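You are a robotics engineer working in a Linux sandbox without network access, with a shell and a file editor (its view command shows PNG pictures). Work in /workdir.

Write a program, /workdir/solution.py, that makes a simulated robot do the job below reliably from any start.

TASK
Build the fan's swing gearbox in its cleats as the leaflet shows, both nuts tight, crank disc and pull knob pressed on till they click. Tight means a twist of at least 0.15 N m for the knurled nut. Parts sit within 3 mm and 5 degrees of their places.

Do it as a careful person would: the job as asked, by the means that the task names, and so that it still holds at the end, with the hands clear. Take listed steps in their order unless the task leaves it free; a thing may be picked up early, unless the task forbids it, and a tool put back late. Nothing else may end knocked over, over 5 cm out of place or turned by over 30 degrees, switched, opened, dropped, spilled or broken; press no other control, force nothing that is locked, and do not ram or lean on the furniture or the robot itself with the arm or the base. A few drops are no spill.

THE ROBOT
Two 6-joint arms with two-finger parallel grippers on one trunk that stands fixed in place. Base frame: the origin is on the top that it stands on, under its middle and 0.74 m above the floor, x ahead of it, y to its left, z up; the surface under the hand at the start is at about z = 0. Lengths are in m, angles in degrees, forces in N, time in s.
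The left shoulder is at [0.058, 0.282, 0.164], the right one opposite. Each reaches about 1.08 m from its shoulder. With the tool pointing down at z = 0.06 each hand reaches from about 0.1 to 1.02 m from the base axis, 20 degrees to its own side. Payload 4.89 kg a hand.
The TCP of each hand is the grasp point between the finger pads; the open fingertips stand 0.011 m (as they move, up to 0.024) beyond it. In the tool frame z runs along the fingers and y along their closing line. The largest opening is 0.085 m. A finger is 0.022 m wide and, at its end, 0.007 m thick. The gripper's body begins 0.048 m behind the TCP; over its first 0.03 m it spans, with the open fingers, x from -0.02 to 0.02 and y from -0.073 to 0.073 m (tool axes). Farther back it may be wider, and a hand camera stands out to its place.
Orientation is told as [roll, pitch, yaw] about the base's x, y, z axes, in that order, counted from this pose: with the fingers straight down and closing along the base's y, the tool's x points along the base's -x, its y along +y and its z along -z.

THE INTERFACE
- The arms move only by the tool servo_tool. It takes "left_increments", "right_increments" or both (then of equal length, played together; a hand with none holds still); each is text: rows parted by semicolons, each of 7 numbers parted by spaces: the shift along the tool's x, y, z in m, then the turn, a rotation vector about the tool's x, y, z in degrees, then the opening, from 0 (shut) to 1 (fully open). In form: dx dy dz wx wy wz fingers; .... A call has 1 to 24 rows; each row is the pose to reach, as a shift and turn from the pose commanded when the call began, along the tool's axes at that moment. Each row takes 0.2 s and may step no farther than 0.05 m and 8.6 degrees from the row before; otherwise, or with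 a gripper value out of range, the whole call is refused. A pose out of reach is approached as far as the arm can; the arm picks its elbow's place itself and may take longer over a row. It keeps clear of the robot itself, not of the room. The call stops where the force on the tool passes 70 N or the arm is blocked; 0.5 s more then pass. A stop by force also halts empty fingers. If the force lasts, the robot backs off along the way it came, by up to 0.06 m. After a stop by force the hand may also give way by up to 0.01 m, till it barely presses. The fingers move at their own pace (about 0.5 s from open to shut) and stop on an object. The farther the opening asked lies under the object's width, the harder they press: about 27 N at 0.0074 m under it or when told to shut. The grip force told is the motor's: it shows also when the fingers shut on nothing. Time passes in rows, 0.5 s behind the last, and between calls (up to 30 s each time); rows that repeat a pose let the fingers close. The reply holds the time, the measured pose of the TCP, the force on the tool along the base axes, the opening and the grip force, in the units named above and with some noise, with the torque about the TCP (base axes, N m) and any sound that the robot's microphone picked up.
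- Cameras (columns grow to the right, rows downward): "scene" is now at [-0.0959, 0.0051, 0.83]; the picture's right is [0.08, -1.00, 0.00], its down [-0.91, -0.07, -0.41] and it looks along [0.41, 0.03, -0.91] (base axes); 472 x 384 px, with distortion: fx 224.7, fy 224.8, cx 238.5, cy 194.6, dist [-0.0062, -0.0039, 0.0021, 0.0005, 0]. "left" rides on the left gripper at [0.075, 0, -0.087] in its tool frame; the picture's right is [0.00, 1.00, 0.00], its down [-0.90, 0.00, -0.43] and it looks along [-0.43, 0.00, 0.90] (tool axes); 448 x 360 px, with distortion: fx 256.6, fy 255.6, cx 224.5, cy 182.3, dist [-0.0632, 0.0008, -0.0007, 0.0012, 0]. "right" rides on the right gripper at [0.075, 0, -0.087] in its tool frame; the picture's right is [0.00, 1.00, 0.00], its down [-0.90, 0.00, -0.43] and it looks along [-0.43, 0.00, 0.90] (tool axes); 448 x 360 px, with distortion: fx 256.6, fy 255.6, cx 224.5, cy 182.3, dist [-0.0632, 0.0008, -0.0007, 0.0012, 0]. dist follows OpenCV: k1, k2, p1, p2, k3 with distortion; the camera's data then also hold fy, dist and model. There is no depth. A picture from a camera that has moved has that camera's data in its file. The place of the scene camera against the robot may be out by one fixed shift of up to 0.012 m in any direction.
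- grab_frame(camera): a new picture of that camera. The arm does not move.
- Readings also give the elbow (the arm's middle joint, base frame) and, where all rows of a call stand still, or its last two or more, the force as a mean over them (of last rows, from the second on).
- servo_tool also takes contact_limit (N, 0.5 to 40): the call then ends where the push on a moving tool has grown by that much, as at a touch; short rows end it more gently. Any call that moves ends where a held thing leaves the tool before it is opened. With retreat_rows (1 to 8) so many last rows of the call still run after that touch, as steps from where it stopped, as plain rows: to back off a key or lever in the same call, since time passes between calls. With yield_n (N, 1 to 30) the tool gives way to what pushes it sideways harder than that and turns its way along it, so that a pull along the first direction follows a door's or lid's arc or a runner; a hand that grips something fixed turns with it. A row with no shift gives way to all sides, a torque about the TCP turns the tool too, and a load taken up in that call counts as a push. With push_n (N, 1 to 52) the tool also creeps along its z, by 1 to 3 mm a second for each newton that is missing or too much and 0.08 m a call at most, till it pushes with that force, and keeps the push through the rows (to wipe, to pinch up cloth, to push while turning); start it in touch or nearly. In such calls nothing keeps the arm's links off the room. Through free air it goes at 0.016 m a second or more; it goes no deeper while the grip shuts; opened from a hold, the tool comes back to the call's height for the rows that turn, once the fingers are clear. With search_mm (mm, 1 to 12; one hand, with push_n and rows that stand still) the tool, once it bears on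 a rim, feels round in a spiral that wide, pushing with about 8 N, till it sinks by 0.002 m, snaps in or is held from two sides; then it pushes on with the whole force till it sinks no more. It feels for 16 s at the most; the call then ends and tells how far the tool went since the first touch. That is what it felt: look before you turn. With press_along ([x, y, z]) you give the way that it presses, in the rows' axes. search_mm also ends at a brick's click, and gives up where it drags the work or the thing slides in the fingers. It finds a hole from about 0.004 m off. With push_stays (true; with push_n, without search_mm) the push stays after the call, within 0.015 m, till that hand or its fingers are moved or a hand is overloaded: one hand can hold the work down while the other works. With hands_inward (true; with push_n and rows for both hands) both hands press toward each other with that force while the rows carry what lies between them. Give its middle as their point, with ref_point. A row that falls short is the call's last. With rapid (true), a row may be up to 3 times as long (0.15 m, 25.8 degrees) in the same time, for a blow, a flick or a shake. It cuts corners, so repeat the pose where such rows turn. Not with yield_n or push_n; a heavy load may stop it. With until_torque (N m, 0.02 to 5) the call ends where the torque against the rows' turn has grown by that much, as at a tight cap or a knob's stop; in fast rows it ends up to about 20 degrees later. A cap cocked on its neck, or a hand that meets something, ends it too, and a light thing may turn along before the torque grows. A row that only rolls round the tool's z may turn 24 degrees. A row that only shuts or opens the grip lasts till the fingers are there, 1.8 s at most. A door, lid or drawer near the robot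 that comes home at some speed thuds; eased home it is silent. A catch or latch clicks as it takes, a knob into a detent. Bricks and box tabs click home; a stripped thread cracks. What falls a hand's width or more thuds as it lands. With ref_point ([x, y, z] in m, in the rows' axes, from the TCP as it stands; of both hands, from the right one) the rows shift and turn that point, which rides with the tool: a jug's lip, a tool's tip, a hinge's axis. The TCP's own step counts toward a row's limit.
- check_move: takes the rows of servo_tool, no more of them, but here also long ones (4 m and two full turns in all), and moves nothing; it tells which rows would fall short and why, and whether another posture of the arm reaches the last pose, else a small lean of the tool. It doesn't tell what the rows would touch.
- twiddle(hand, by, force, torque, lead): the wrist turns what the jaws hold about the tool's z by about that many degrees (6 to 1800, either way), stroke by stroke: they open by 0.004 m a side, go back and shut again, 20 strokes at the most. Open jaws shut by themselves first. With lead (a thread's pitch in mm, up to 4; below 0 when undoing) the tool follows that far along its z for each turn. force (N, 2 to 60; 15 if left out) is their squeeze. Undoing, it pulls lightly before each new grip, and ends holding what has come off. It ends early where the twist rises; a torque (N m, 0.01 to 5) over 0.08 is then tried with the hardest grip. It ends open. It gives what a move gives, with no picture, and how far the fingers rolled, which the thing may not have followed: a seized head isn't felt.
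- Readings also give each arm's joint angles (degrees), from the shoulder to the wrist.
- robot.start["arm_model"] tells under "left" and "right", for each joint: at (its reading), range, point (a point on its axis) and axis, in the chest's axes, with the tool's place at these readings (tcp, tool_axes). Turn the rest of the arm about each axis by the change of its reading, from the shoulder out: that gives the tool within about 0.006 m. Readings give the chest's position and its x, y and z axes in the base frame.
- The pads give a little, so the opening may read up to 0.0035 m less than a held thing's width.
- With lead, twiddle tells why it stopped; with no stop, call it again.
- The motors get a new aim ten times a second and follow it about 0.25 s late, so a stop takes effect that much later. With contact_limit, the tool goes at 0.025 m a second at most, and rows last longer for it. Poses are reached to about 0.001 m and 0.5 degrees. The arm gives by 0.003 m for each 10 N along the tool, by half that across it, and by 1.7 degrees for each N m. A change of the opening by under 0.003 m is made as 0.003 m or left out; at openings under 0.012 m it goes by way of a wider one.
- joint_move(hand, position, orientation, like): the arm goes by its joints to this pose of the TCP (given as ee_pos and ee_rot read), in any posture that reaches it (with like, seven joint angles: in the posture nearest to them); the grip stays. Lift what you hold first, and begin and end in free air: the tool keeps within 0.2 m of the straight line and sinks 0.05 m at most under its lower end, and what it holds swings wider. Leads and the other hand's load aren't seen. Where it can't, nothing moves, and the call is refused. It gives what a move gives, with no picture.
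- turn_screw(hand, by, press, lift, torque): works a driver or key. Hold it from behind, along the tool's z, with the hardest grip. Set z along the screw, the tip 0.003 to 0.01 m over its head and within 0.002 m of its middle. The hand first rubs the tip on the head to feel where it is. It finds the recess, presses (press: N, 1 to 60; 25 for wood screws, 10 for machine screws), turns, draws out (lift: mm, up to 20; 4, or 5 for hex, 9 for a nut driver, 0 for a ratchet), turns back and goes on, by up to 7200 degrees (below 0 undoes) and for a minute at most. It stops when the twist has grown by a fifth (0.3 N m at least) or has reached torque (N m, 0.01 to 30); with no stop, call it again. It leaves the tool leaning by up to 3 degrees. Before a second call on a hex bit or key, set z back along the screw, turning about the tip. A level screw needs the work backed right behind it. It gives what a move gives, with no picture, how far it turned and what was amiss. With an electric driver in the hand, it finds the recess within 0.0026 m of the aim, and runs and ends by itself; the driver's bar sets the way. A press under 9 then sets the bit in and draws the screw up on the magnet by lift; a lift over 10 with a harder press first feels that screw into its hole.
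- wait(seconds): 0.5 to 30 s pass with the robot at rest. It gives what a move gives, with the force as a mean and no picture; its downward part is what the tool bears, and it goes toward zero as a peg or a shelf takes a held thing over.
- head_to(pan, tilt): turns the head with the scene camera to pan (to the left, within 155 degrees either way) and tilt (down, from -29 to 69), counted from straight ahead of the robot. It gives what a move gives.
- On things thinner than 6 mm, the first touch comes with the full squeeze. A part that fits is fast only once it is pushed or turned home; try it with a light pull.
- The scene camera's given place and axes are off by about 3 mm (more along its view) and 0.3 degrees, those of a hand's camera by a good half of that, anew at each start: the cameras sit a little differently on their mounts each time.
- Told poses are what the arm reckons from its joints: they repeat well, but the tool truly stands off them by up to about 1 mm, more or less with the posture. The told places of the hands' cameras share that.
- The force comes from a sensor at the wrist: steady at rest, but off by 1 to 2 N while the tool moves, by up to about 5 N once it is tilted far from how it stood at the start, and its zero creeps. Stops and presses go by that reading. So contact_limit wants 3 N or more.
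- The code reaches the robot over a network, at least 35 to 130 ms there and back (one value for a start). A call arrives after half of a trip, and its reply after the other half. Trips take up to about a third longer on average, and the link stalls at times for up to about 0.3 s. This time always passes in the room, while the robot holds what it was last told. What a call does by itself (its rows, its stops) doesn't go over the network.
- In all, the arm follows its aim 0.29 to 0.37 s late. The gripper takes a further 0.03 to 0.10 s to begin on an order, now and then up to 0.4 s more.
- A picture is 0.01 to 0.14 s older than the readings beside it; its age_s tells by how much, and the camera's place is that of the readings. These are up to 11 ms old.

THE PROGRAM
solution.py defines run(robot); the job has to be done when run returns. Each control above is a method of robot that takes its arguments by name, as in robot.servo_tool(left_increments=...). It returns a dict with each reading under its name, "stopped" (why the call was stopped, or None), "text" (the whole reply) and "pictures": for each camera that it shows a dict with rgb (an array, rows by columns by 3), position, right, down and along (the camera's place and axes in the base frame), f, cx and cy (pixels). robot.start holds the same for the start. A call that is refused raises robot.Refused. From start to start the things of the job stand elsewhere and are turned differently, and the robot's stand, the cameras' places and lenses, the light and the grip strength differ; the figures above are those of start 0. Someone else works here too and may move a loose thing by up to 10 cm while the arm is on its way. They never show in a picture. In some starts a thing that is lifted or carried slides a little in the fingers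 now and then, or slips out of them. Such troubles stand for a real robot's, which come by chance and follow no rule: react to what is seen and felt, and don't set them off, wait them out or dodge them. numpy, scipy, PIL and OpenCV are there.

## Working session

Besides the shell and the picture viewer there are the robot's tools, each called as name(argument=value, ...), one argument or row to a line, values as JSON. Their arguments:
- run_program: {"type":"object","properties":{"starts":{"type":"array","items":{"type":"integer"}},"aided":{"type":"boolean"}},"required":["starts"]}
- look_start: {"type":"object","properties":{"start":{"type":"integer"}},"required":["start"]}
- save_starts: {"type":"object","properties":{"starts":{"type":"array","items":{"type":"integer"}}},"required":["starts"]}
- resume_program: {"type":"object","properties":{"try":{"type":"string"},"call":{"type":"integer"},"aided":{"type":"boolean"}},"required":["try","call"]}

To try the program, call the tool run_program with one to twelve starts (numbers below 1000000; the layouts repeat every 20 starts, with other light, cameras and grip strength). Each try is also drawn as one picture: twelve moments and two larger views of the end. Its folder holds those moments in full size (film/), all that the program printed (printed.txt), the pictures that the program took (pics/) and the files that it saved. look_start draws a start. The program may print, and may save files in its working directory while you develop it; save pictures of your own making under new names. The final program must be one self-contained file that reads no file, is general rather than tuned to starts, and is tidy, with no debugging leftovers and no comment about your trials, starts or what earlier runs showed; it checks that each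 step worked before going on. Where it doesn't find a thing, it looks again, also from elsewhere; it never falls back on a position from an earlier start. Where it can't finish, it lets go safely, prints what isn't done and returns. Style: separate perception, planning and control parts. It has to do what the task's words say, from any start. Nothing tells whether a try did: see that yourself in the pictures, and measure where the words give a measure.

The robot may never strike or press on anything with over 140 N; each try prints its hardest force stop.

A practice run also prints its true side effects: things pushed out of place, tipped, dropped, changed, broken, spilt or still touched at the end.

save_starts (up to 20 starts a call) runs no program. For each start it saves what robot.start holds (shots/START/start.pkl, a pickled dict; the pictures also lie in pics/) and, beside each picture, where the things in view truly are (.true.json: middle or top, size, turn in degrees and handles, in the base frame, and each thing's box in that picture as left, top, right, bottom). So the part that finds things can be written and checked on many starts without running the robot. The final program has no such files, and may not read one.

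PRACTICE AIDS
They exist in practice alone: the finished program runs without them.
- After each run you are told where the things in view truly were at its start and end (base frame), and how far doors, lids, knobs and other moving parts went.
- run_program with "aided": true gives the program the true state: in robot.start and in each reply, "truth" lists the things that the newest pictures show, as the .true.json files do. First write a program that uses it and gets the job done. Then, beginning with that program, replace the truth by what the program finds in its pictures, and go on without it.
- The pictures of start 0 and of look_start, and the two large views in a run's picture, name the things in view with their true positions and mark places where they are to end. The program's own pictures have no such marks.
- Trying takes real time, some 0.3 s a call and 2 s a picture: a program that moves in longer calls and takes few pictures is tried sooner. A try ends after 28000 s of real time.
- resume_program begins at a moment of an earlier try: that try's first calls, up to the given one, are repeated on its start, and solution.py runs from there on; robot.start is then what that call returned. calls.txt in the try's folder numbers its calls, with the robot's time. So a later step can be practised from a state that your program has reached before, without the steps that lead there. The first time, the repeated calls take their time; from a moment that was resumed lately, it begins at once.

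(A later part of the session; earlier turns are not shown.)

```bash
cd /workdir && wc -l dev/src/*.py && cat dev/src/1_geometry.py dev/src/2_models.py
```

```text
  287 dev/src/1_geometry.py
  153 dev/src/2_models.py
  392 dev/src/3_perception.py
  157 dev/src/4_planning.py
   99 dev/src/5_control.py
  413 dev/src/6_job.py
 1501 total
"""Builds the fan's swing gearbox in its cleats.

The hand cameras find the case and the loose parts by matching models of their shapes. Each part is taken, measured
in the fingers, lowered onto its seat by touch and checked before the next one is fetched.

Lengths are in mm, angles in degrees and forces in N; only the calls to the robot use metres.
"""
import itertools
import re
from dataclasses import dataclass, replace
from functools import cached_property, lru_cache

import cv2
import numpy as np
from scipy.spatial.transform import Rotation


class Unfinished(Exception):
    """The job cannot go on; the message tells why."""


# ======================================================================================================================
# Geometry
# ======================================================================================================================

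UP = np.array([0.0, 0.0, 1.0])
FINGERS_DOWN = np.diag([-1.0, 1.0, -1.0])


def turn(x=0.0, y=0.0, z=0.0):
    """The matrix of a rotation vector."""
    return Rotation.from_rotvec([x, y, z], degrees=True).as_matrix()


def rotation_vector(matrix):
    return Rotation.from_matrix(matrix).as_rotvec(degrees=True)


def wrapped(angle, period=360.0):
    return (angle + period / 2) % period - period / 2


def heading(angle):
    return np.array([np.cos(np.radians(angle)), np.sin(np.radians(angle)), 0.0])


def bearing(vector):
    return np.degrees(np.arctan2(vector[1], vector[0]))


def unit(vectors):
    return vectors / np.maximum(np.linalg.norm(vectors, axis=-1, keepdims=True), 1e-9)


def lean_and_yaw(matrix):
    """Splits a rotation into a turn about z and, after it, a lean about a level axis."""
    axis = np.cross(UP, matrix[:, 2])
    lean = unit(axis + [1e-12, 0, 0]) * np.degrees(np.arctan2(np.linalg.norm(axis), matrix[2, 2]))
    return lean, bearing(turn(*lean).T @ matrix[:, 0])


@dataclass(frozen=True, eq=False)
class Pose:
    R: np.ndarray
    p: np.ndarray

    def __matmul__(self, other):
        return Pose(self.R @ other.R, self(other.p))

    def __call__(self, points):
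        return np.asarray(points) @ self.R.T + self.p

    def inverse(self):
        return Pose(self.R.T, -self.R.T @ self.p)

    def shifted(self, offset):
        return Pose(self.R, self.p + offset)

    def at_height(self, z):
        return Pose(self.R, np.array([*self.p[:2], z]))

    def off(self, other):
        """By what shift and what angle it differs from another pose."""
        return np.linalg.norm(self.p - other.p), np.linalg.norm(rotation_vector(self.R @ other.R.T))

    @property
    def yaw(self):
        return lean_and_yaw(self.R)[1]

    @property
    def tilt(self):
        return np.degrees(np.arccos(np.clip(self.R[2, 2], -1, 1)))


def placed(x=0.0, y=0.0, z=0.0, yaw=0.0):
    return Pose(turn(z=yaw), np.array([x, y, z], float))


def turned_about(point, matrix):
    """The motion that turns things about a point."""
    return Pose(matrix, point - matrix @ point)


def tool_axes(yaw, lean=(0, 0, 0)):
    """The axes of a tool that points down, turned by yaw and then leant by a rotation vector."""
    return turn(*lean) @ turn(z=yaw) @ FINGERS_DOWN


def tool_yaw(pose):
    return lean_and_yaw(pose.R @ FINGERS_DOWN)[1]


def gap(a, b):
    """The level distance of two points."""
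    return float(np.hypot(*(a[:2] - b[:2])))


def line_samples(a, b, spacing=1.5):
    """Points along a line, short of its ends, each with the line's direction."""
    a, b = np.asarray(a, float), np.asarray(b, float)
    count = max(1, int(np.linalg.norm(b - a) / spacing))
    return np.hstack([a + np.outer((np.arange(count) + 1) / (count + 1), b - a), np.tile(unit(b - a), (count, 1))])


def circle_samples(centre, radius, spacing=1.5):
    angles = np.linspace(0, 2 * np.pi, max(12, int(2 * np.pi * radius / spacing)), endpoint=False)
    outward = np.column_stack([np.cos(angles), np.sin(angles), 0 * angles])
    return np.hstack([centre + radius * outward, np.cross(UP, outward)])


class Solid:
    """A convex outline drawn up from z0 to z1.

    `edges` names those that show in a picture: t(op), b(ottom), s(ides); `teeth` tells by how much they stray in and
    out. An edge sample is a point, a direction and that figure. A solid of no height is a mark on a face.
    """

    def __init__(self, outline, z0, z1, edges="tbs", radius=None, teeth=0.0):
        outline = np.asarray(outline, float)
        low, high = (np.column_stack([outline, np.full(len(outline), z)]) for z in (z0, z1))
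        normals = np.vstack([unit(np.cross(np.roll(low, -1, 0) - low, UP)), UP, -UP])
        self.planes = np.column_stack([normals, np.sum(normals * np.vstack([low, high[0], low[0]]), axis=1)])
        self.corners = np.vstack([low, high])
        self.filled, self.teeth = z1 > z0, teeth
        self.barrel = (low.mean(0), high.mean(0), radius) if radius and "s" in edges else None
        rims = [rim for rim, letter in ((high, "t"), (low, "b")) if letter in edges]
        if radius:
            samples = [circle_samples(rim.mean(0), radius) for rim in rims]
        else:
            samples = [line_samples(a, b) for rim in rims for a, b in zip(rim, np.roll(rim, -1, 0))]
            samples += [line_samples(a, b) for a, b in zip(low, high) if "s" in edges]
        self.edges = self.stack(samples)

    def stack(self, samples):
        return np.insert(np.vstack([np.empty((0, 6)), *samples]), 6, self.teeth, axis=1)

    def put(self, pose):
        """Moves the solid within its shape's frame."""
        normals = self.planes[:, :3] @ pose.R.T
        self.planes = np.column_stack([normals, self.planes[:, 3] + normals @ pose.p])
        self.corners = pose(self.corners)
        self.edges = np.hstack([pose(self.edges[:, :3]), self.edges[:, 3:6] @ pose.R.T, self.edges[:, 6:]])
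        if self.barrel:
            self.barrel = (pose(self.barrel[0]), pose(self.barrel[1]), self.barrel[2])
        return self

    def silhouette(self, eye):
        """Edge samples along the two lines where a round side turns away from the eye."""
        low, high, radius = self.barrel
        axis = unit(high - low)
        toward = eye - low - axis * (axis @ (eye - low))
        cos = min(1.0, radius / max(np.linalg.norm(toward), 1e-9))
        along, across = unit(toward) * cos, np.cross(axis, unit(toward)) * np.sqrt(1 - cos ** 2)
        return self.stack([line_samples(low + radius * out, high + radius * out)
                           for out in (along + across, along - across)])


def box(xs, ys, zs, edges="tbs"):
    (x0, x1), (y0, y1) = sorted(xs), sorted(ys)
    return Solid([(x0, y0), (x1, y0), (x1, y1), (x0, y1)], *sorted(zs), edges)


def cylinder(radius, zs, edges="tbs", at=(0, 0), teeth=0.0):
    return Solid(circle_samples([*at, 0], radius, radius * np.pi / 8.1)[:, :2], *zs, edges, radius, teeth)


def hole(radius, z, at=(0, 0)):
    return cylinder(radius, (z, z), "t", at)


class Shape:
    """A union of convex solids."""

    def __init__(self, *solids):
        self.solids = [solid for solid in solids if solid.filled]
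        self.edges = np.vstack([solid.edges for solid in solids])
        self.planes = np.vstack([solid.planes for solid in self.solids])
        self.firsts = np.cumsum([0] + [len(solid.planes) for solid in self.solids[:-1]])
        self.corners = np.vstack([solid.corners for solid in self.solids])
        self.centre = (self.corners.min(0) + self.corners.max(0)) / 2
        self.radius = np.linalg.norm(self.corners - self.centre, axis=1).max()

    def distance(self, points):
        """About how far each point lies outside the shape; below zero inside it."""
        beyond = points @ self.planes[:, :3].T - self.planes[:, 3]
        return np.maximum.reduceat(beyond, self.firsts, axis=1).min(axis=1)

    def hides(self, eye, points, grown=-0.15):
        """Which points the shape hides from the eye."""
        beyond = points @ self.planes[:, :3].T - self.planes[:, 3] - grown
        rate = (eye - points) @ self.planes[:, :3].T
        crossing = -beyond / np.where(np.abs(rate) < 1e-9, 1e-9, rate)
        enter = np.maximum.reduceat(np.where(rate <= -1e-9, crossing, 0.0), self.firsts, axis=1)
        leave = np.minimum.reduceat(np.where(rate > -1e-9, crossing, 1.0), self.firsts, axis=1)
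        return (leave > enter).any(axis=1)

    def outline(self, eye):
        """The edge samples that the eye sees."""
        samples = np.vstack([self.edges] + [solid.silhouette(eye) for solid in self.solids if solid.barrel])
        return samples[~self.hides(eye, samples[:, :3])]

    def layer(self, nearest, farthest, count):
        """Evenly strewn points that lie between two distances outside the shape."""
        low, high = self.corners.min(0) - max(farthest, 0), self.corners.max(0) + max(farthest, 0)
        points = low + (high - low) * (np.outer(np.arange(1, 20000), [0.81917251, 0.67104361, 0.54970048]) % 1)
        distance = self.distance(points)
        return points[(distance >= nearest) & (distance <= farthest)][:count]

    def resting(self, matrix):
        """The pose in which it lies on the plane z = 0, so turned, with its middle over the origin."""
        return Pose(matrix, -np.array([*(matrix @ self.centre)[:2], (self.corners @ matrix[2]).min()]))

    @cached_property
    def core(self):
        return self.layer(-np.inf, -1.2, 50)

    @cached_property
    def shell(self):
        return self.layer(2.5, 5.0, 200)

    @cached_property
    def skin(self):
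        return np.vstack([self.corners, self.edges[:, :3], self.layer(-0.5, 0.0, int(12 * self.radius))])


@dataclass(eq=False)
class Body:
    shape: Shape
    pose: Pose

    @property
    def centre(self):
        return self.pose(self.shape.centre)

    @property
    def top(self):
        return self.pose(self.shape.corners)[:, 2].max()

    @property
    def bottom(self):
        return self.pose(self.shape.corners)[:, 2].min()

    @property
    def core(self):
        return self.pose(self.shape.core)

    def distance(self, points):
        return self.shape.distance(self.pose.inverse()(points))

    def overlaps(self, others):
        return any(np.mean(other.distance(self.core) < 0) > 0.15 for other in others if other is not self)

    def surroundings(self):
        """Points close beside the body, neither over nor under it."""
        points = self.pose(self.shape.shell)
        below = np.column_stack([points[:, :2], np.full(len(points), self.bottom - 5)])
        return points[~self.hides(self.centre + 1e5 * UP, below, 2.0) & (points[:, 2] > self.bottom)][:60]

    def hides(self, eye, points, grown=-0.15):
        rays = unit(points - eye)
        near = np.linalg.norm(np.cross(rays, self.centre - eye), axis=1) < self.shape.radius + max(grown, 0)
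        if near.any():
            local = self.pose.inverse()
            near[near] = self.shape.hides(local(eye), local(points[near]), grown)
        return near


# ======================================================================================================================
# Models of the kit and of the gripper
#
# The case's frame lies under its middle on the board, x from the worm's end to the crank's. A part's frame lies under
# its middle, with the axes that it has when it is fitted.
# ======================================================================================================================

BOTH = (-1, 1)
WORM_X, SPINDLE_X, GEAR_X, STUD_X, SADDLE_Y, PIN_X = -31.5, -10.0, 18.0, 55.0, 19.0, 7.5
BOARD_X, BOARD_Y = (-300.0, 300.0), (-75.0, 245.0)

CLEATS = Shape(*[box((-48.1, 48.1), (s * 29.6, s * 41.6), (0, 8.6), "ts") for s in BOTH],
               *[box((s * 64.8, s * 76.7), (-21.75, 21.75), (0, 8.6), "ts") for s in BOTH])
CASE = Shape(
    Solid([(64, -24), (64, 24), (59, 29), (-59, 29), (-64, 24), (-64, -24), (-59, -29), (59, -29)], 0, 3.8, "t"),
    *[box((-47.1, 47.1), (s * 26.5, s * 29), (3.8, 11.8), "t") for s in BOTH],
    *[box((s * 44.6, s * 47.1), (-26.5, 26.5), (3.8, 11.8), "t") for s in BOTH],
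    *[cylinder(6.5, (3.8, 39), at=(s * STUD_X, 0)) for s in BOTH],
    *[cylinder(2.5, (39, 51), "s", (s * STUD_X, 0)) for s in BOTH],
    *[box((WORM_X - 10.9, WORM_X + 10.9), (s * 14.6, s * 23.4), (3.8, 17), "bs") for s in BOTH],
    *[box((WORM_X + t * 3.4, WORM_X + t * 10.9), (s * 14.6, s * 23.4), (17, 23), "t") for s in BOTH for t in BOTH],
    *[cylinder(1.5, (23, 29.5), "s", (WORM_X + t * PIN_X, s * SADDLE_Y)) for s in BOTH for t in BOTH],
    cylinder(5.5, (3.8, 5), "t", (SPINDLE_X, 0)), cylinder(2, (5, 13), "s", (SPINDLE_X, 0)),
    cylinder(7.3, (3.8, 6), "t", (GEAR_X, 0)), cylinder(2.5, (6, 22), "s", (GEAR_X, 0)))
CRADLE = Shape(*[box((t * 3.9, t * 13.9), (s * 18, s * 26), (0, 16.2), "ts") for s in BOTH for t in BOTH],
               *[box((-4, 4), (s * 18, s * 26), (0, 12.3), "") for s in BOTH])

WORM_AXIS = Pose(turn(x=-90), np.array([0, 0, 6.4]))
WORM = Shape(cylinder(2.8, (-36, 36)).put(WORM_AXIS), cylinder(6.4, (-13, 13), "s", teeth=0.5).put(WORM_AXIS))
BLOCK = Shape(box((-11.5, 11.5), (-5, 5), (0, 11), "ts"), *[hole(2.4, 11, (s * PIN_X, 0)) for s in BOTH])
GEAR = Shape(cylinder(21.8, (0, 6), "t", teeth=0.7), cylinder(7, (6, 32.6)), cylinder(3.9, (32.6, 44.3)))
SPINDLE = Shape(cylinder(6.3, (0, 10.4), "ts", teeth=0.8), cylinder(3, (10.4, 50.5), "s"), cylinder(2.6, (50.5, 51), "t"))
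WHEEL = Shape(cylinder(14, (0, 9.3), "ts", teeth=0.6), cylinder(8, (9.3, 15)), hole(3.05, 15))
RING = Shape(cylinder(10, (0, 8)), hole(3.05, 8))
COVER = Shape(
    Solid([(64.1, -9.1), (64.1, 9.1), (47.1, 29.1), (-47.1, 29.1), (-64.1, 9.1), (-64.1, -9.1), (-47.1, -29.1),
           (47.1, -29.1)], 27, 29.8, "t"),
    box((-47, 47), (-29, 29), (0, 27), "bs"),
    *[hole(radius, 29.8, (x, 0)) for x, radius in ((-STUD_X, 2.8), (STUD_X, 2.8), (SPINDLE_X, 3.3), (GEAR_X, 4.35))],
    Solid([(WORM_X, -22.7), (WORM_X + 5.2, -11.8), (WORM_X - 5.2, -11.8)], 29.8, 29.8, "t"))
NUT = Shape(cylinder(11, (4, 13), teeth=0.3), cylinder(6, (0, 4), ""), hole(2.65, 13))
DISC = Shape(cylinder(15, (9.5, 13.8)), cylinder(7.2, (0, 9.5), "bs"), cylinder(2.4, (13.8, 22), "ts", (10.6, 0)))
KNOB = Shape(cylinder(9.45, (22, 30)), cylinder(6.2, (0, 22), "bs"))


# Colours against the board's blue, in logarithms: red over green, yellow over blue, and the range of brightness.
# Polished metal may also glare white.
BLUE = (80, 105, 135)
GLARE = (0.16, 0.26, 0.6, 2.0)
WOOD = ((0.30, 0.57, -0.7, 0.9),)
STEEL = ((0.14, 0.22, -0.8, 2.0),)
BRONZE = ((0.41, 0.75, -0.9, 1.0), GLARE)
BRASS = ((0.32, 0.85, -0.6, 1.3), (0.22, 0.55, 0.5, 2.0), GLARE)
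CREAM = ((0.19, 0.37, -0.2, 2.0),)
WHITE = ((0.18, 0.31, -0.1, 2.0),)
ORANGE = ((0.61, 1.38, -0.7, 0.7),)
RED = ((1.14, 0.83, -0.9, 0.5),)
BLACK = ((0.16, 0.26, -2.0, -0.2), (0.17, 0.22, -0.2, 0.4))


@dataclass(frozen=True)
class Grip:
    width: float            # between the pads
    tip: float              # of the fingertips over the part's foot
    across: float = None    # the direction in which the fingers must close, if it matters

    @property
    def pads(self):
        """The point of the part that lies between the pads."""
        return np.array([0, 0, self.tip + 4])


@dataclass(frozen=True, eq=False)
class Part:
    """A kind of part: how it looks, how it is held and how it goes on."""
    name: str
    shape: Shape
    colour: tuple
    grips: tuple            # it is fitted by the first; the others serve to move it about
    lead: float = 0.0       # over its seat where it first meets what guides it
    push: float = 11.0      # that it takes without sliding in the fingers
    proud: float = 0.0      # over its seat where it rests before it is fastened
    fastening: str = ""     # "thread" or "snap"
    period: float = 0.0     # the turn that leaves it the same; none for a round part
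    lookalike: float = 0.0  # the turn that leaves its outline much the same
    topples: tuple = ()     # the turns about x and y by which it can come to lie otherwise than upright

    @property
    def grip(self):
        return self.grips[0]


WORM_SHAFT = Part("worm shaft", WORM, STEEL, (Grip(72, 1.5, 90), Grip(12.8, 1.5, 0)), 6, period=180, lookalike=180)
BEARING_BLOCK = Part("bearing block", BLOCK, BRONZE, (Grip(22.7, 3, 0), Grip(10, 3, 90)), 6.5, period=180,
                     lookalike=180, topples=((90, 0), (0, 90)))
CRANK_GEAR = Part("large crank gear", GEAR, CREAM, (Grip(14, 18),), 16, topples=((0, 116.5),))
PINION_SPINDLE = Part("pinion spindle", SPINDLE, STEEL, (Grip(6, 34), Grip(6, 20)), 8, push=8, topples=((0, 95.5),))
WORM_WHEEL = Part("worm wheel", WHEEL, ORANGE, (Grip(16, 10.5), Grip(29, 2)), 41, topples=((0, 90),))
CLUTCH_RING = Part("clutch ring", RING, RED, (Grip(19.8, 1.8),), 26, topples=((0, 90),))
GEARBOX_COVER = Part("cover", COVER, CREAM, (Grip(58, 14, 90),), 27, period=360, lookalike=180, topples=((90, 0),))
KNURLED_NUT = Part("knurled nut", NUT, BRASS, (Grip(22.7, 4),), 9, proud=5, fastening="thread",
                   topples=((0, 38.5), (0, 90), (0, 180)))
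CRANK_DISC = Part("crank disc", DISC, BLACK, (Grip(29.4, 7),), 9, proud=1.3, fastening="snap", period=360,
                  lookalike=15, topples=((0, -50.5),))
PULL_KNOB = Part("pull knob", KNOB, WHITE, (Grip(18.9, 20),), 10, proud=1.3, fastening="snap",
                 topples=((0, 81.5), (0, 180)))
WORM_CRADLE = Part("cradle", CRADLE, WOOD, (), period=180, lookalike=180)


@dataclass(frozen=True, eq=False)
class Step:
    part: Part
    seat: Pose


LEAFLET = [
    Step(WORM_SHAFT, placed(WORM_X, 0, 13.6)),
    Step(BEARING_BLOCK, placed(WORM_X, SADDLE_Y, 23)),
    Step(BEARING_BLOCK, placed(WORM_X, -SADDLE_Y, 23)),
    Step(CRANK_GEAR, placed(GEAR_X, 0, 6)),
    Step(PINION_SPINDLE, placed(SPINDLE_X, 0, 5)),
    Step(WORM_WHEEL, placed(SPINDLE_X, 0, 15)),
    Step(CLUTCH_RING, placed(SPINDLE_X, 0, 30)),
    Step(GEARBOX_COVER, placed(0, 0, 12)),
    Step(KNURLED_NUT, placed(STUD_X, 0, 42)),
    Step(KNURLED_NUT, placed(-STUD_X, 0, 42)),
    Step(CRANK_DISC, placed(GEAR_X, 0, 42)),
    Step(PULL_KNOB, placed(SPINDLE_X, 0, 46)),
]
FULLY_OPEN = 85.0


def fingertip(opening):
    """How far the fingertips stand beyond the TCP; they come forward as they close."""
    return np.sqrt(57.15 ** 2 - (opening / 2 - 5.5) ** 2) - 33.0


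def gripper(opening):
    """The gripper in its tool frame, a little larger than it is: fingers, links and body."""
    tip, inner = fingertip(opening), opening / 2
    fingers = [box((-11, 11), (s * inner, s * (inner + thick)), (tip - length, tip - back), "")
               for s in BOTH for thick, back, length in ((7.5, 0, 38), (14, 4, 38))]
    links = [box((-18, 18), (s * inner, s * (inner + 30)), (tip - 60, tip - 34), "") for s in BOTH]
    links += [box((-20, 20), (s * max(inner - 18, min(inner, 6)), s * 73), (-60, tip - 46), "") for s in BOTH]
    return Shape(*fingers, *links, box((-24, 24), (-73, 73), (-78, -48), ""))


@lru_cache(maxsize=None)
def hand(opening):
    """The gripper with its camera and the wrist behind it."""
    return Shape(*gripper(opening).solids, box((20, 100), (-30, 30), (-115, -68), ""), cylinder(48, (-220, -78), ""))
```

```bash
cd /workdir && cat dev/src/3_perception.py
```

```text
# ======================================================================================================================
# Perception
# ======================================================================================================================

EDGE_NOISE = 0.6  # pixels


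class Camera:
    """A hand camera: its lens, and its mount on the tool, as told and as calibrated."""

    def __init__(self, picture, tool):
        self.focal = np.array([picture["f"], picture.get("fy", picture["f"])])
        self.centre = np.array([picture["cx"], picture["cy"]])
        self.distortion = np.array(picture.get("dist", np.zeros(5)), float)
        self.told = self.mount = tool.inverse() @ Pose(self.axes(picture), np.array(picture["position"]) * 1000)

    @staticmethod
    def axes(picture):
        told = np.column_stack([picture[axis] for axis in ("right", "down", "along")])
        return Rotation.from_matrix(told).as_matrix()

    def pixels(self, points):
        """Where points of the camera's frame show; those far out of sight come to lie off the picture."""
        x, y = (np.clip(points[..., k] / np.maximum(points[..., 2], 1e-3), -1.3, 1.3) for k in (0, 1))
        k1, k2, p1, p2, k3 = self.distortion
        r2 = x * x + y * y
        radial = 1 + r2 * (k1 + r2 * (k2 + r2 * k3))
        bent = [x * radial + 2 * p1 * x * y + p2 * (r2 + 2 * x * x), y * radial + p1 * (r2 + 2 * y * y) + 2 * p2 * x * y]
        return np.stack(bent, axis=-1) * self.focal + self.centre


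def sample(image, pixels, interpolation=cv2.INTER_LINEAR):
    """The image's values at a two-way table of pixels; zero off the picture."""
    return cv2.remap(image, pixels.astype(np.float32), None, interpolation)


class View:
    """One picture of a hand camera, with its colours told against the blue that it shows at the board's spots."""

    def __init__(self, picture, camera, tcp, opening, board):
        self.camera = camera
        self.tool = Pose(camera.axes(picture) @ camera.told.R.T, tcp)
        self.fingers = Body(gripper(opening), self.tool)
        self.clear = np.ones(picture["rgb"].shape[:2], np.float32)
        for solid in self.fingers.shape.solids:
            corners = camera.pixels(camera.mount.inverse()(solid.corners))
            cv2.fillConvexPoly(self.clear, cv2.convexHull(np.round(corners).astype(np.int32)), 0)
        self.clear[[0, 1, -2, -1]] = self.clear[:, [0, 1, -2, -1]] = 0

        rgb = np.asarray(picture["rgb"], np.float32)
        self.shades = 6.5 * np.log(cv2.GaussianBlur(rgb, (0, 0), 0.5) + 20)
        logs = np.log(cv2.GaussianBlur(rgb, (0, 0), 0.8) + 8)
        pixels = self.pixels(board)[None]
        tones = sample(logs, pixels)[sample(self.clear, pixels) > 0.99]
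        tones = tones[tones[:, 2] > tones[:, 0] + 0.15]
        red, green, blue = np.moveaxis(logs - (np.median(tones, axis=0) if len(tones) > 20 else np.log(BLUE)), -1, 0)
        self.colours = np.dstack([(red + green + blue) / 3, red - green, (red + green) / 2 - blue]).astype(np.float32)
        self.not_board = np.clip(self.colours[..., 1:] @ np.float32([4.2, 7.1]) - 1.15, 0, 1)
        self._likeness = {}

    @property
    def pose(self):
        return self.tool @ self.camera.mount

    def pixels(self, points):
        return self.camera.pixels(self.pose.inverse()(points))

    def likeness(self, colour):
        """For each pixel, from 0 to 1, how much it looks like a colour. Its later tones count less."""
        if colour not in self._likeness:
            bright, red, yellow = np.moveaxis(self.colours, -1, 0)
            tones = [np.exp(-0.5 * (((red - r) / (0.04 + 0.13 * r)) ** 2 + ((yellow - y) / (0.06 + 0.15 * y)) ** 2
                                    + ((bright - np.clip(bright, dark, light)) / 0.15) ** 2)) * (0.6 if k else 1)
                     for k, (r, y, dark, light) in enumerate(colour)]
            alike = np.max(tones, axis=0) * self.not_board
            if colour is STEEL:  # It mirrors the board, so that little but its streaks sets it off.
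                streaks = cv2.GaussianBlur(np.abs(bright - cv2.medianBlur(cv2.medianBlur(bright, 5), 5)), (0, 0), 1.2)
                alike = np.maximum(alike, np.clip(streaks * 25 - 0.3, 0, 0.8) * (yellow < 0.35))
            self._likeness[colour] = (alike * self.clear).astype(np.float32)
        return self._likeness[colour]


def colour_share(views, colour, points):
    """For each row of points, how well they show the colour in the views that see them."""
    pixels = [view.pixels(points) for view in views]
    seen = sum(sample(view.clear, at) for view, at in zip(views, pixels))
    alike = sum(sample(view.likeness(colour), at) for view, at in zip(views, pixels))
    return (alike / np.maximum(seen, min(len(views), 1.5))).mean(axis=1)


def bare_share(views, points):
    """For each row of points, the share that lies in free air: some view sees the board through them."""
    return np.max([sample((1 - view.not_board) * view.clear, view.pixels(points)) for view in views], axis=0).mean(axis=1)


def in_sight(views, body):
    """Whether the views show about all of a body."""
    corners = body.pose(body.shape.corners)[None]
    return np.max([sample(view.clear, view.pixels(corners)) for view in views], axis=0).mean() > 0.9


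def search(views, shape, colour, spots, rests, taken=(), count=3):
    """The likeliest poses of a shape: filled with its colour, bare around, and in no other body's place.

    Each of the rests, which are poses at the origin, is tried at each of the spots.
    """
    def merit(places, inside, around):
        return colour_share(views, colour, places[:, None] + inside) + bare_share(views, places[:, None] + around) - 1

    for body in taken:
        spots = spots[body.distance(spots + 3 * UP) > 0]
    found = []
    for rest in rests:
        inside, around = rest(shape.core), Body(shape, rest).surroundings()
        best = spots[colour_share(views, colour, spots[:, None] + inside[:5]) > 0.15]
        if len(best):
            best = best[np.argsort(-merit(best, inside[:12], around[:12]))[:200]]
            found += [(score, rest.shifted(spot)) for score, spot in zip(merit(best, inside, around), best) if score > -0.1]
    poses = []
    for _, pose in sorted(found, key=lambda entry: -entry[0]):
        if len(poses) < count and all(gap(pose(shape.centre), other(shape.centre)) > 8 for other in poses) \
                and not Body(shape, pose).overlaps(taken):
            poses.append(pose)
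    return poses


def seen_edges(view, body, others):
    """The body's edge samples that a view sees: points, pixels, the way across the edge, worth and vagueness."""
    eye = view.pose.p
    outline = body.shape.outline(body.pose.inverse()(eye))
    points = body.pose(outline[:, :3])
    pixels = view.pixels(points)
    along = view.pixels(points + outline[:, 3:6] @ body.pose.R.T) - pixels
    vague = np.hypot(EDGE_NOISE, outline[:, 6] * view.camera.focal[0] / np.linalg.norm(points - eye, axis=1))
    seen = sample(view.clear, pixels[None])[0] > 0.99
    for other in others:
        if other is not body and seen.any():
            seen[seen] = ~other.hides(eye, points[seen])
    worth = np.minimum(np.linalg.norm(along[seen], axis=1), 1.0)
    return points[seen], pixels[seen], unit(along[seen])[:, ::-1] * [-1, 1], worth, vague[seen]


def clarity(slope):
    return np.clip((slope - 0.25) / 0.6, 0, 1)


def nearest_edges(view, pixels, across, reach):
    """Looks across from each pixel for the picture's edge: how far off it lies, and how clear it is."""
    if not len(pixels):
        return np.empty(0), np.empty(0)
    steps = np.arange(-reach - 0.75, reach + 0.76, 0.25)
    lines = pixels[:, None] + steps[:, None] * across[:, None]
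    along = across[:, None, ::-1] * [1, -1]
    profile = np.mean([sample(view.shades, lines + side * along, cv2.INTER_CUBIC) for side in (-0.8, 0, 0.8)], axis=0)
    slope, steps = np.linalg.norm(profile[:, 4:] - profile[:, :-4], axis=2), steps[3:-3]
    before, at, after = slope[:, :-2], slope[:, 1:-1], slope[:, 2:]
    merit = ((at >= before) & (at > after)) * np.sqrt(at) * np.exp(-0.5 * (steps / (0.6 * reach)) ** 2)
    row, peak = np.arange(len(pixels)), merit.argmax(axis=1)
    before, at, after = before[row, peak], at[row, peak], after[row, peak]
    offset = steps[peak] + 0.125 * np.clip((before - after) / np.minimum(before - 2 * at + after, -1e-6), -1, 1)
    return offset, clarity(at) * (merit.max(axis=1) > 0)


def edge_support(views, body, others=()):
    """The share of the body's visible edges that the pictures bear out."""
    borne = total = 0.0
    for view in views:
        _, pixels, across, worth, vague = seen_edges(view, body, others)
        offset, clear = nearest_edges(view, pixels, across, 2.0)
        borne += np.sum(worth * clear * np.exp(-0.5 * (offset / vague) ** 2))
        total += worth.sum()
    return borne / max(total, 20)


def slide(views, body, shifts, others=()):
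    """Shifts the body by that one of the shifts which lays most of its edges on the pictures' edges."""
    merit = np.zeros(len(shifts))
    for view in views:
        points, _, across, worth, _ = seen_edges(view, body, others)
        if len(points):
            pixels = view.pixels(shifts[:, None] + points)
            slope, cross = (np.linalg.norm(sample(view.shades, pixels + way) - sample(view.shades, pixels - way), axis=2)
                            for way in (across * 0.7, across[:, ::-1] * [0.7, -0.7]))
            merit += (np.tanh(np.maximum(slope - cross, 0) / 1.5) * sample(view.clear, pixels)) @ worth
    body.pose = body.pose.shifted(shifts[merit.argmax()])
    return body


def fit(views, bodies, spread, others=(), reaches=(3, 2, 1.5, 1.5), frame=None, mount_spread=np.zeros(6)):
    """Moves the bodies, as one, till their edges lie on the pictures' edges.

    `spread` tells how far they may be off, in three shifts and three turns of the frame (the base's axes at the first
    body, unless given). With `mount_spread` the camera's mount is calibrated along with them.
    """
    frame = frame or placed(*bodies[0].pose.p)
    starts, camera = [body.pose for body in bodies], views[0].camera
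    spreads = np.concatenate([spread, mount_spread])
    mounted = camera.told.inverse() @ camera.mount
    change = np.concatenate([np.zeros(6), mounted.p, rotation_vector(mounted.R)])
    for reach in reaches:
        rows, offsets, trust = [], [], []
        for view, body in itertools.product(views, bodies):
            points, pixels, across, worth, vague = seen_edges(view, body, [*bodies, *others])
            offset, clear = nearest_edges(view, pixels, across, reach)
            pull = np.column_stack([np.sum((view.pixels(points + d) - view.pixels(points - d)) * across, axis=1)
                                    for d in np.eye(3) / 2])
            rows.append(np.hstack([sign * block @ pivot.R for sign, pivot in ((1, frame), (-1, view.pose))
                                   for block in (pull, np.radians(np.cross(points - pivot.p, pull)))]))
            offsets.append(offset)
            trust.append(2 * worth * clear * (EDGE_NOISE / vague) ** 2)
        rows, offsets, trust = np.vstack(rows) * spreads, np.concatenate(offsets), np.concatenate(trust)
        step, so_far = np.zeros(12), change / np.where(spreads > 0, spreads, np.inf)
        for scale in (reach, reach / 2, reach / 4, reach / 5):
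            weighted = rows.T * trust / (1 + ((offsets - rows @ step) / scale) ** 2)
            step = np.linalg.solve(weighted @ rows + np.eye(12), weighted @ offsets - so_far)
        change += step * spreads
        for body, start in zip(bodies, starts):
            body.pose = frame @ Pose(turn(*change[3:6]), change[:3]) @ frame.inverse() @ start
        if np.any(mount_spread):
            camera.mount = camera.told @ Pose(turn(*change[9:]), change[6:9])


def grid(frame, xs, ys, spacing):
    """Spots in a rectangle of a frame's x-y plane."""
    return frame([(x, y, 0.0) for x in np.arange(xs[0], xs[1] + 1e-6, spacing)
                  for y in np.arange(ys[0], ys[1] + 1e-6, spacing)])


def find_case(views):
    """The rough pose of the case, by its four cleats, or None."""
    spots = grid(placed(z=20), (80, 750), (-550, 550), 5)
    found = []
    for pose in search(views, CLEATS, WOOD, spots, [placed(yaw=yaw) for yaw in range(0, 180, 6)]):
        cleats = Body(CLEATS, pose)
        fit(views, [cleats], (9, 9, 5, 0, 0, 5), reaches=(5, 4, 3, 2, 1.5))
        found.append((edge_support(views, cleats), cleats.pose))
    support, pose = max(found, key=lambda entry: entry[0], default=(0, None))
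    return pose if support > 0.35 else None


def calibrate(views, rough, board_height=None):
    """Calibrates a hand camera on the empty case in its cleats, and gives their pose."""
    start = rough if board_height is None else rough.at_height(board_height)
    spread, mount_spread = (9, 9, 9 if board_height is None else 0, 0, 0, 5), (2, 2, 3, 0.3, 0.3, 0.3)
    cleats = Body(CLEATS, start)
    fit(views, [cleats], spread, reaches=(8, 6, 4, 3), mount_spread=mount_spread)
    case = max((Body(CASE, cleats.pose @ placed(yaw=yaw)) for yaw in (0, 180)),
               key=lambda body: edge_support(views, body, [cleats]))
    fit(views, [case, cleats], spread, mount_spread=mount_spread)
    if edge_support(views, case, [cleats]) < 0.4:
        raise Unfinished("the case does not show clearly")
    return case.pose


def refine(views, part, rough, others):
    """The body of a resting part that the pictures bear out best near a rough pose."""
    def support(body):
        return edge_support(views, body, others)

    turns = part.period or rough.tilt > 20
    spread = (3, 3, 0.1, 0, 0, 10 if turns else 0)
    bodies = [Body(part.shape, turned_about(rough(part.shape.centre), turn(z=yaw)) @ rough)
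              for yaw in ((0, -14, 14) if turns else (0,))]
    for body in bodies:
        fit(views, [slide(views, body, grid(placed(), (-6, 6), (-6, 6), 1), others)], spread, others)
    best = max(bodies, key=support)
    if part.period > part.lookalike:
        best = max((Body(part.shape, best.pose @ placed(yaw=yaw)) for yaw in np.arange(0, 360, part.lookalike)), key=support)
        fit(views, [best], spread if rough.tilt < 20 else (*spread[:3], 3, 3, 10), others)
    return best


def recognise(views, part, poses, others):
    """Of the rough poses, the part's body that the pictures bear out best, or None."""
    found = []
    for body in [refine(views, part, pose, others) for pose in poses]:
        edges = edge_support(views, body, others)
        filled = colour_share(views, part.colour, body.core[None])[0]
        bare = bare_share(views, body.surroundings()[None])[0]
        if edges > 0.38 and filled > 0.3 and bare > 0.4 and in_sight(views, body) and not body.overlaps(others):
            found.append((edges + 0.3 * (filled + bare), body))
    return max(found, key=lambda entry: entry[0], default=(0, None))[1]


def find(views, part, spots, others, toppled=False):
    """The part's body, standing at one of the spots or, if it may have toppled, lying there; or None."""
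    shape, step = part.shape, 15 if part.shape.radius < 25 else 7.5
    ways = [[shape.resting(turn(z=yaw)) for yaw in np.arange(0, max(part.lookalike, 1), step)]]
    if toppled:
        ways += [[shape.resting(turn(z=yaw) @ turn(x, y)) for yaw in np.arange(0, 360 if y < 180 else 1, step)]
                 for x, y in part.topples]
    return recognise(views, part, [pose for rests in ways
                                   for pose in search(views, shape, part.colour, spots, rests, others)], others)


def has_gone(views, part, body):
    """Whether the pictures show the bare board where the part was."""
    return bare_share(views, body.core[None])[0] > 0.5 and colour_share(views, part.colour, body.core[None])[0] < 0.25


def measure_hold(view, shape, hold, pads):
    """Where a held part sits in the tool's frame, and how well the picture bears that out.

    One picture tells little, so the part is taken to sit about as it was gripped, unless it clearly shows to have slid
    or swung between the pads.
    """
    frame = view.tool @ placed(*pads)
    as_gripped = Body(shape, view.tool @ hold)
    fit([view], [as_gripped], (0.25, 0.1, 0.1, 0.7, 0.25, 0.2), frame=frame)
    found = [(edge_support([view], as_gripped), 0.0, as_gripped)]
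    slides = np.outer(np.arange(-8, 12, 0.5), view.tool.R[:, 2])
    for swing in (0, -12, 12, -24, 24):
        body = slide([view], Body(shape, view.tool @ turned_about(pads, turn(y=swing)) @ hold), slides)
        fit([view], [body], (0.7, 0.2, 1, 2, 3, 2), frame=frame)
        found.append((edge_support([view], body), 0.15 if swing == 0 else 0.2, body))
    support, _, body = max(found, key=lambda entry: entry[0] - entry[1])
    return view.tool.inverse() @ body.pose, support


class Bench:
    """What is known to stand on the board, in the base frame as the working arm reckons it."""

    def __init__(self, pose):
        self.cleats, self.case, self.cradle = Body(CLEATS, pose), Body(CASE, pose), None
        self.loose, self.fitted, self.dropped = {}, {}, set()

    def bodies(self, without=None):
        known = [self.cleats, self.case, self.cradle, *self.loose.values(), *self.fitted.values()]
        return [body for body in known if body is not None and body is not without]

    @property
    def level(self):
        return self.cleats.pose.p[2]

    def spots(self, spacing, margin=0.0):
        return grid(self.cleats.pose, *(np.add(span, (margin, -margin)) for span in (BOARD_X, BOARD_Y)), spacing)

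    def seat(self, step):
        return self.case.pose @ step.seat

    def shift_to(self, pose):
        """Moves all that is known along with the cleats."""
        motion = pose @ self.cleats.pose.inverse()
        for body in self.bodies():
            body.pose = motion @ body.pose

    def is_near_seat(self, step):
        return step in self.loose and gap(self.loose[step].pose.p, self.seat(step).p) < 10

    def confirm(self, views, step):
        """Measures a loose part anew where it was last seen. It is forgotten if it is not there."""
        known = self.loose.pop(step)
        if step in self.dropped:
            spots = grid(placed(*known.centre[:2], self.level), (-15, 15), (-15, 15), 2)
            body = find(views, step.part, spots, self.bodies(), toppled=True)
        else:
            body = recognise(views, step.part, [known.pose], self.bodies())
        if body:
            self.loose[step] = body
        return body

    def discover(self, views):
        """Forgets the parts that have left their places, and searches the pictures for all that is missing."""
        self.loose = {step: body for step, body in self.loose.items() if not has_gone(views, step.part, body)}
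        spots = self.spots(3)
        self.cradle = self.cradle or find(views, WORM_CRADLE, spots, self.bodies())
        missing = [step for step in LEAFLET if step not in self.loose and step not in self.fitted]
        for step in sorted(missing, key=lambda step: -step.part.shape.radius):
            body = None
            if step.part is WORM_SHAFT and self.cradle:
                body = recognise(views, WORM_SHAFT, [self.cradle.pose.shifted(8.8 * UP)], self.bodies())
            body = body or find(views, step.part, spots, self.bodies(), toppled=step in self.dropped)
            if body:
                self.loose[step] = body

    def follow_case(self, views):
        """Measures the case anew, since it has some play in its cleats."""
        cover = [body for body in self.fitted.values() if body.shape is COVER]
        fit(views, [self.case, *cover], (0.7, 0.7, 0, 0, 0, 0.7), self.bodies(), reaches=(2, 1.5, 1.5))
        for step, body in self.fitted.items():
            body.pose = self.seat(step)

    def on_seat(self, views, step):
        """The body of the step's part on or over its seat, or None if it does not show there."""
        part, seat, others = step.part, self.seat(step), self.bodies()
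        body = slide(views, Body(part.shape, seat), np.outer(np.arange(0, part.lead + 2, 0.5), UP), others)
        fit(views, [body], (0.7, 0.7, 2, 1, 1, 5 if part.period else 0), others)
        body.pose = body.pose.at_height(max(body.pose.p[2], seat.p[2]))
        shows = edge_support(views, body, others) > 0.35 and colour_share(views, part.colour, body.core[None])[0] > 0.1
        return body if shows else None
```

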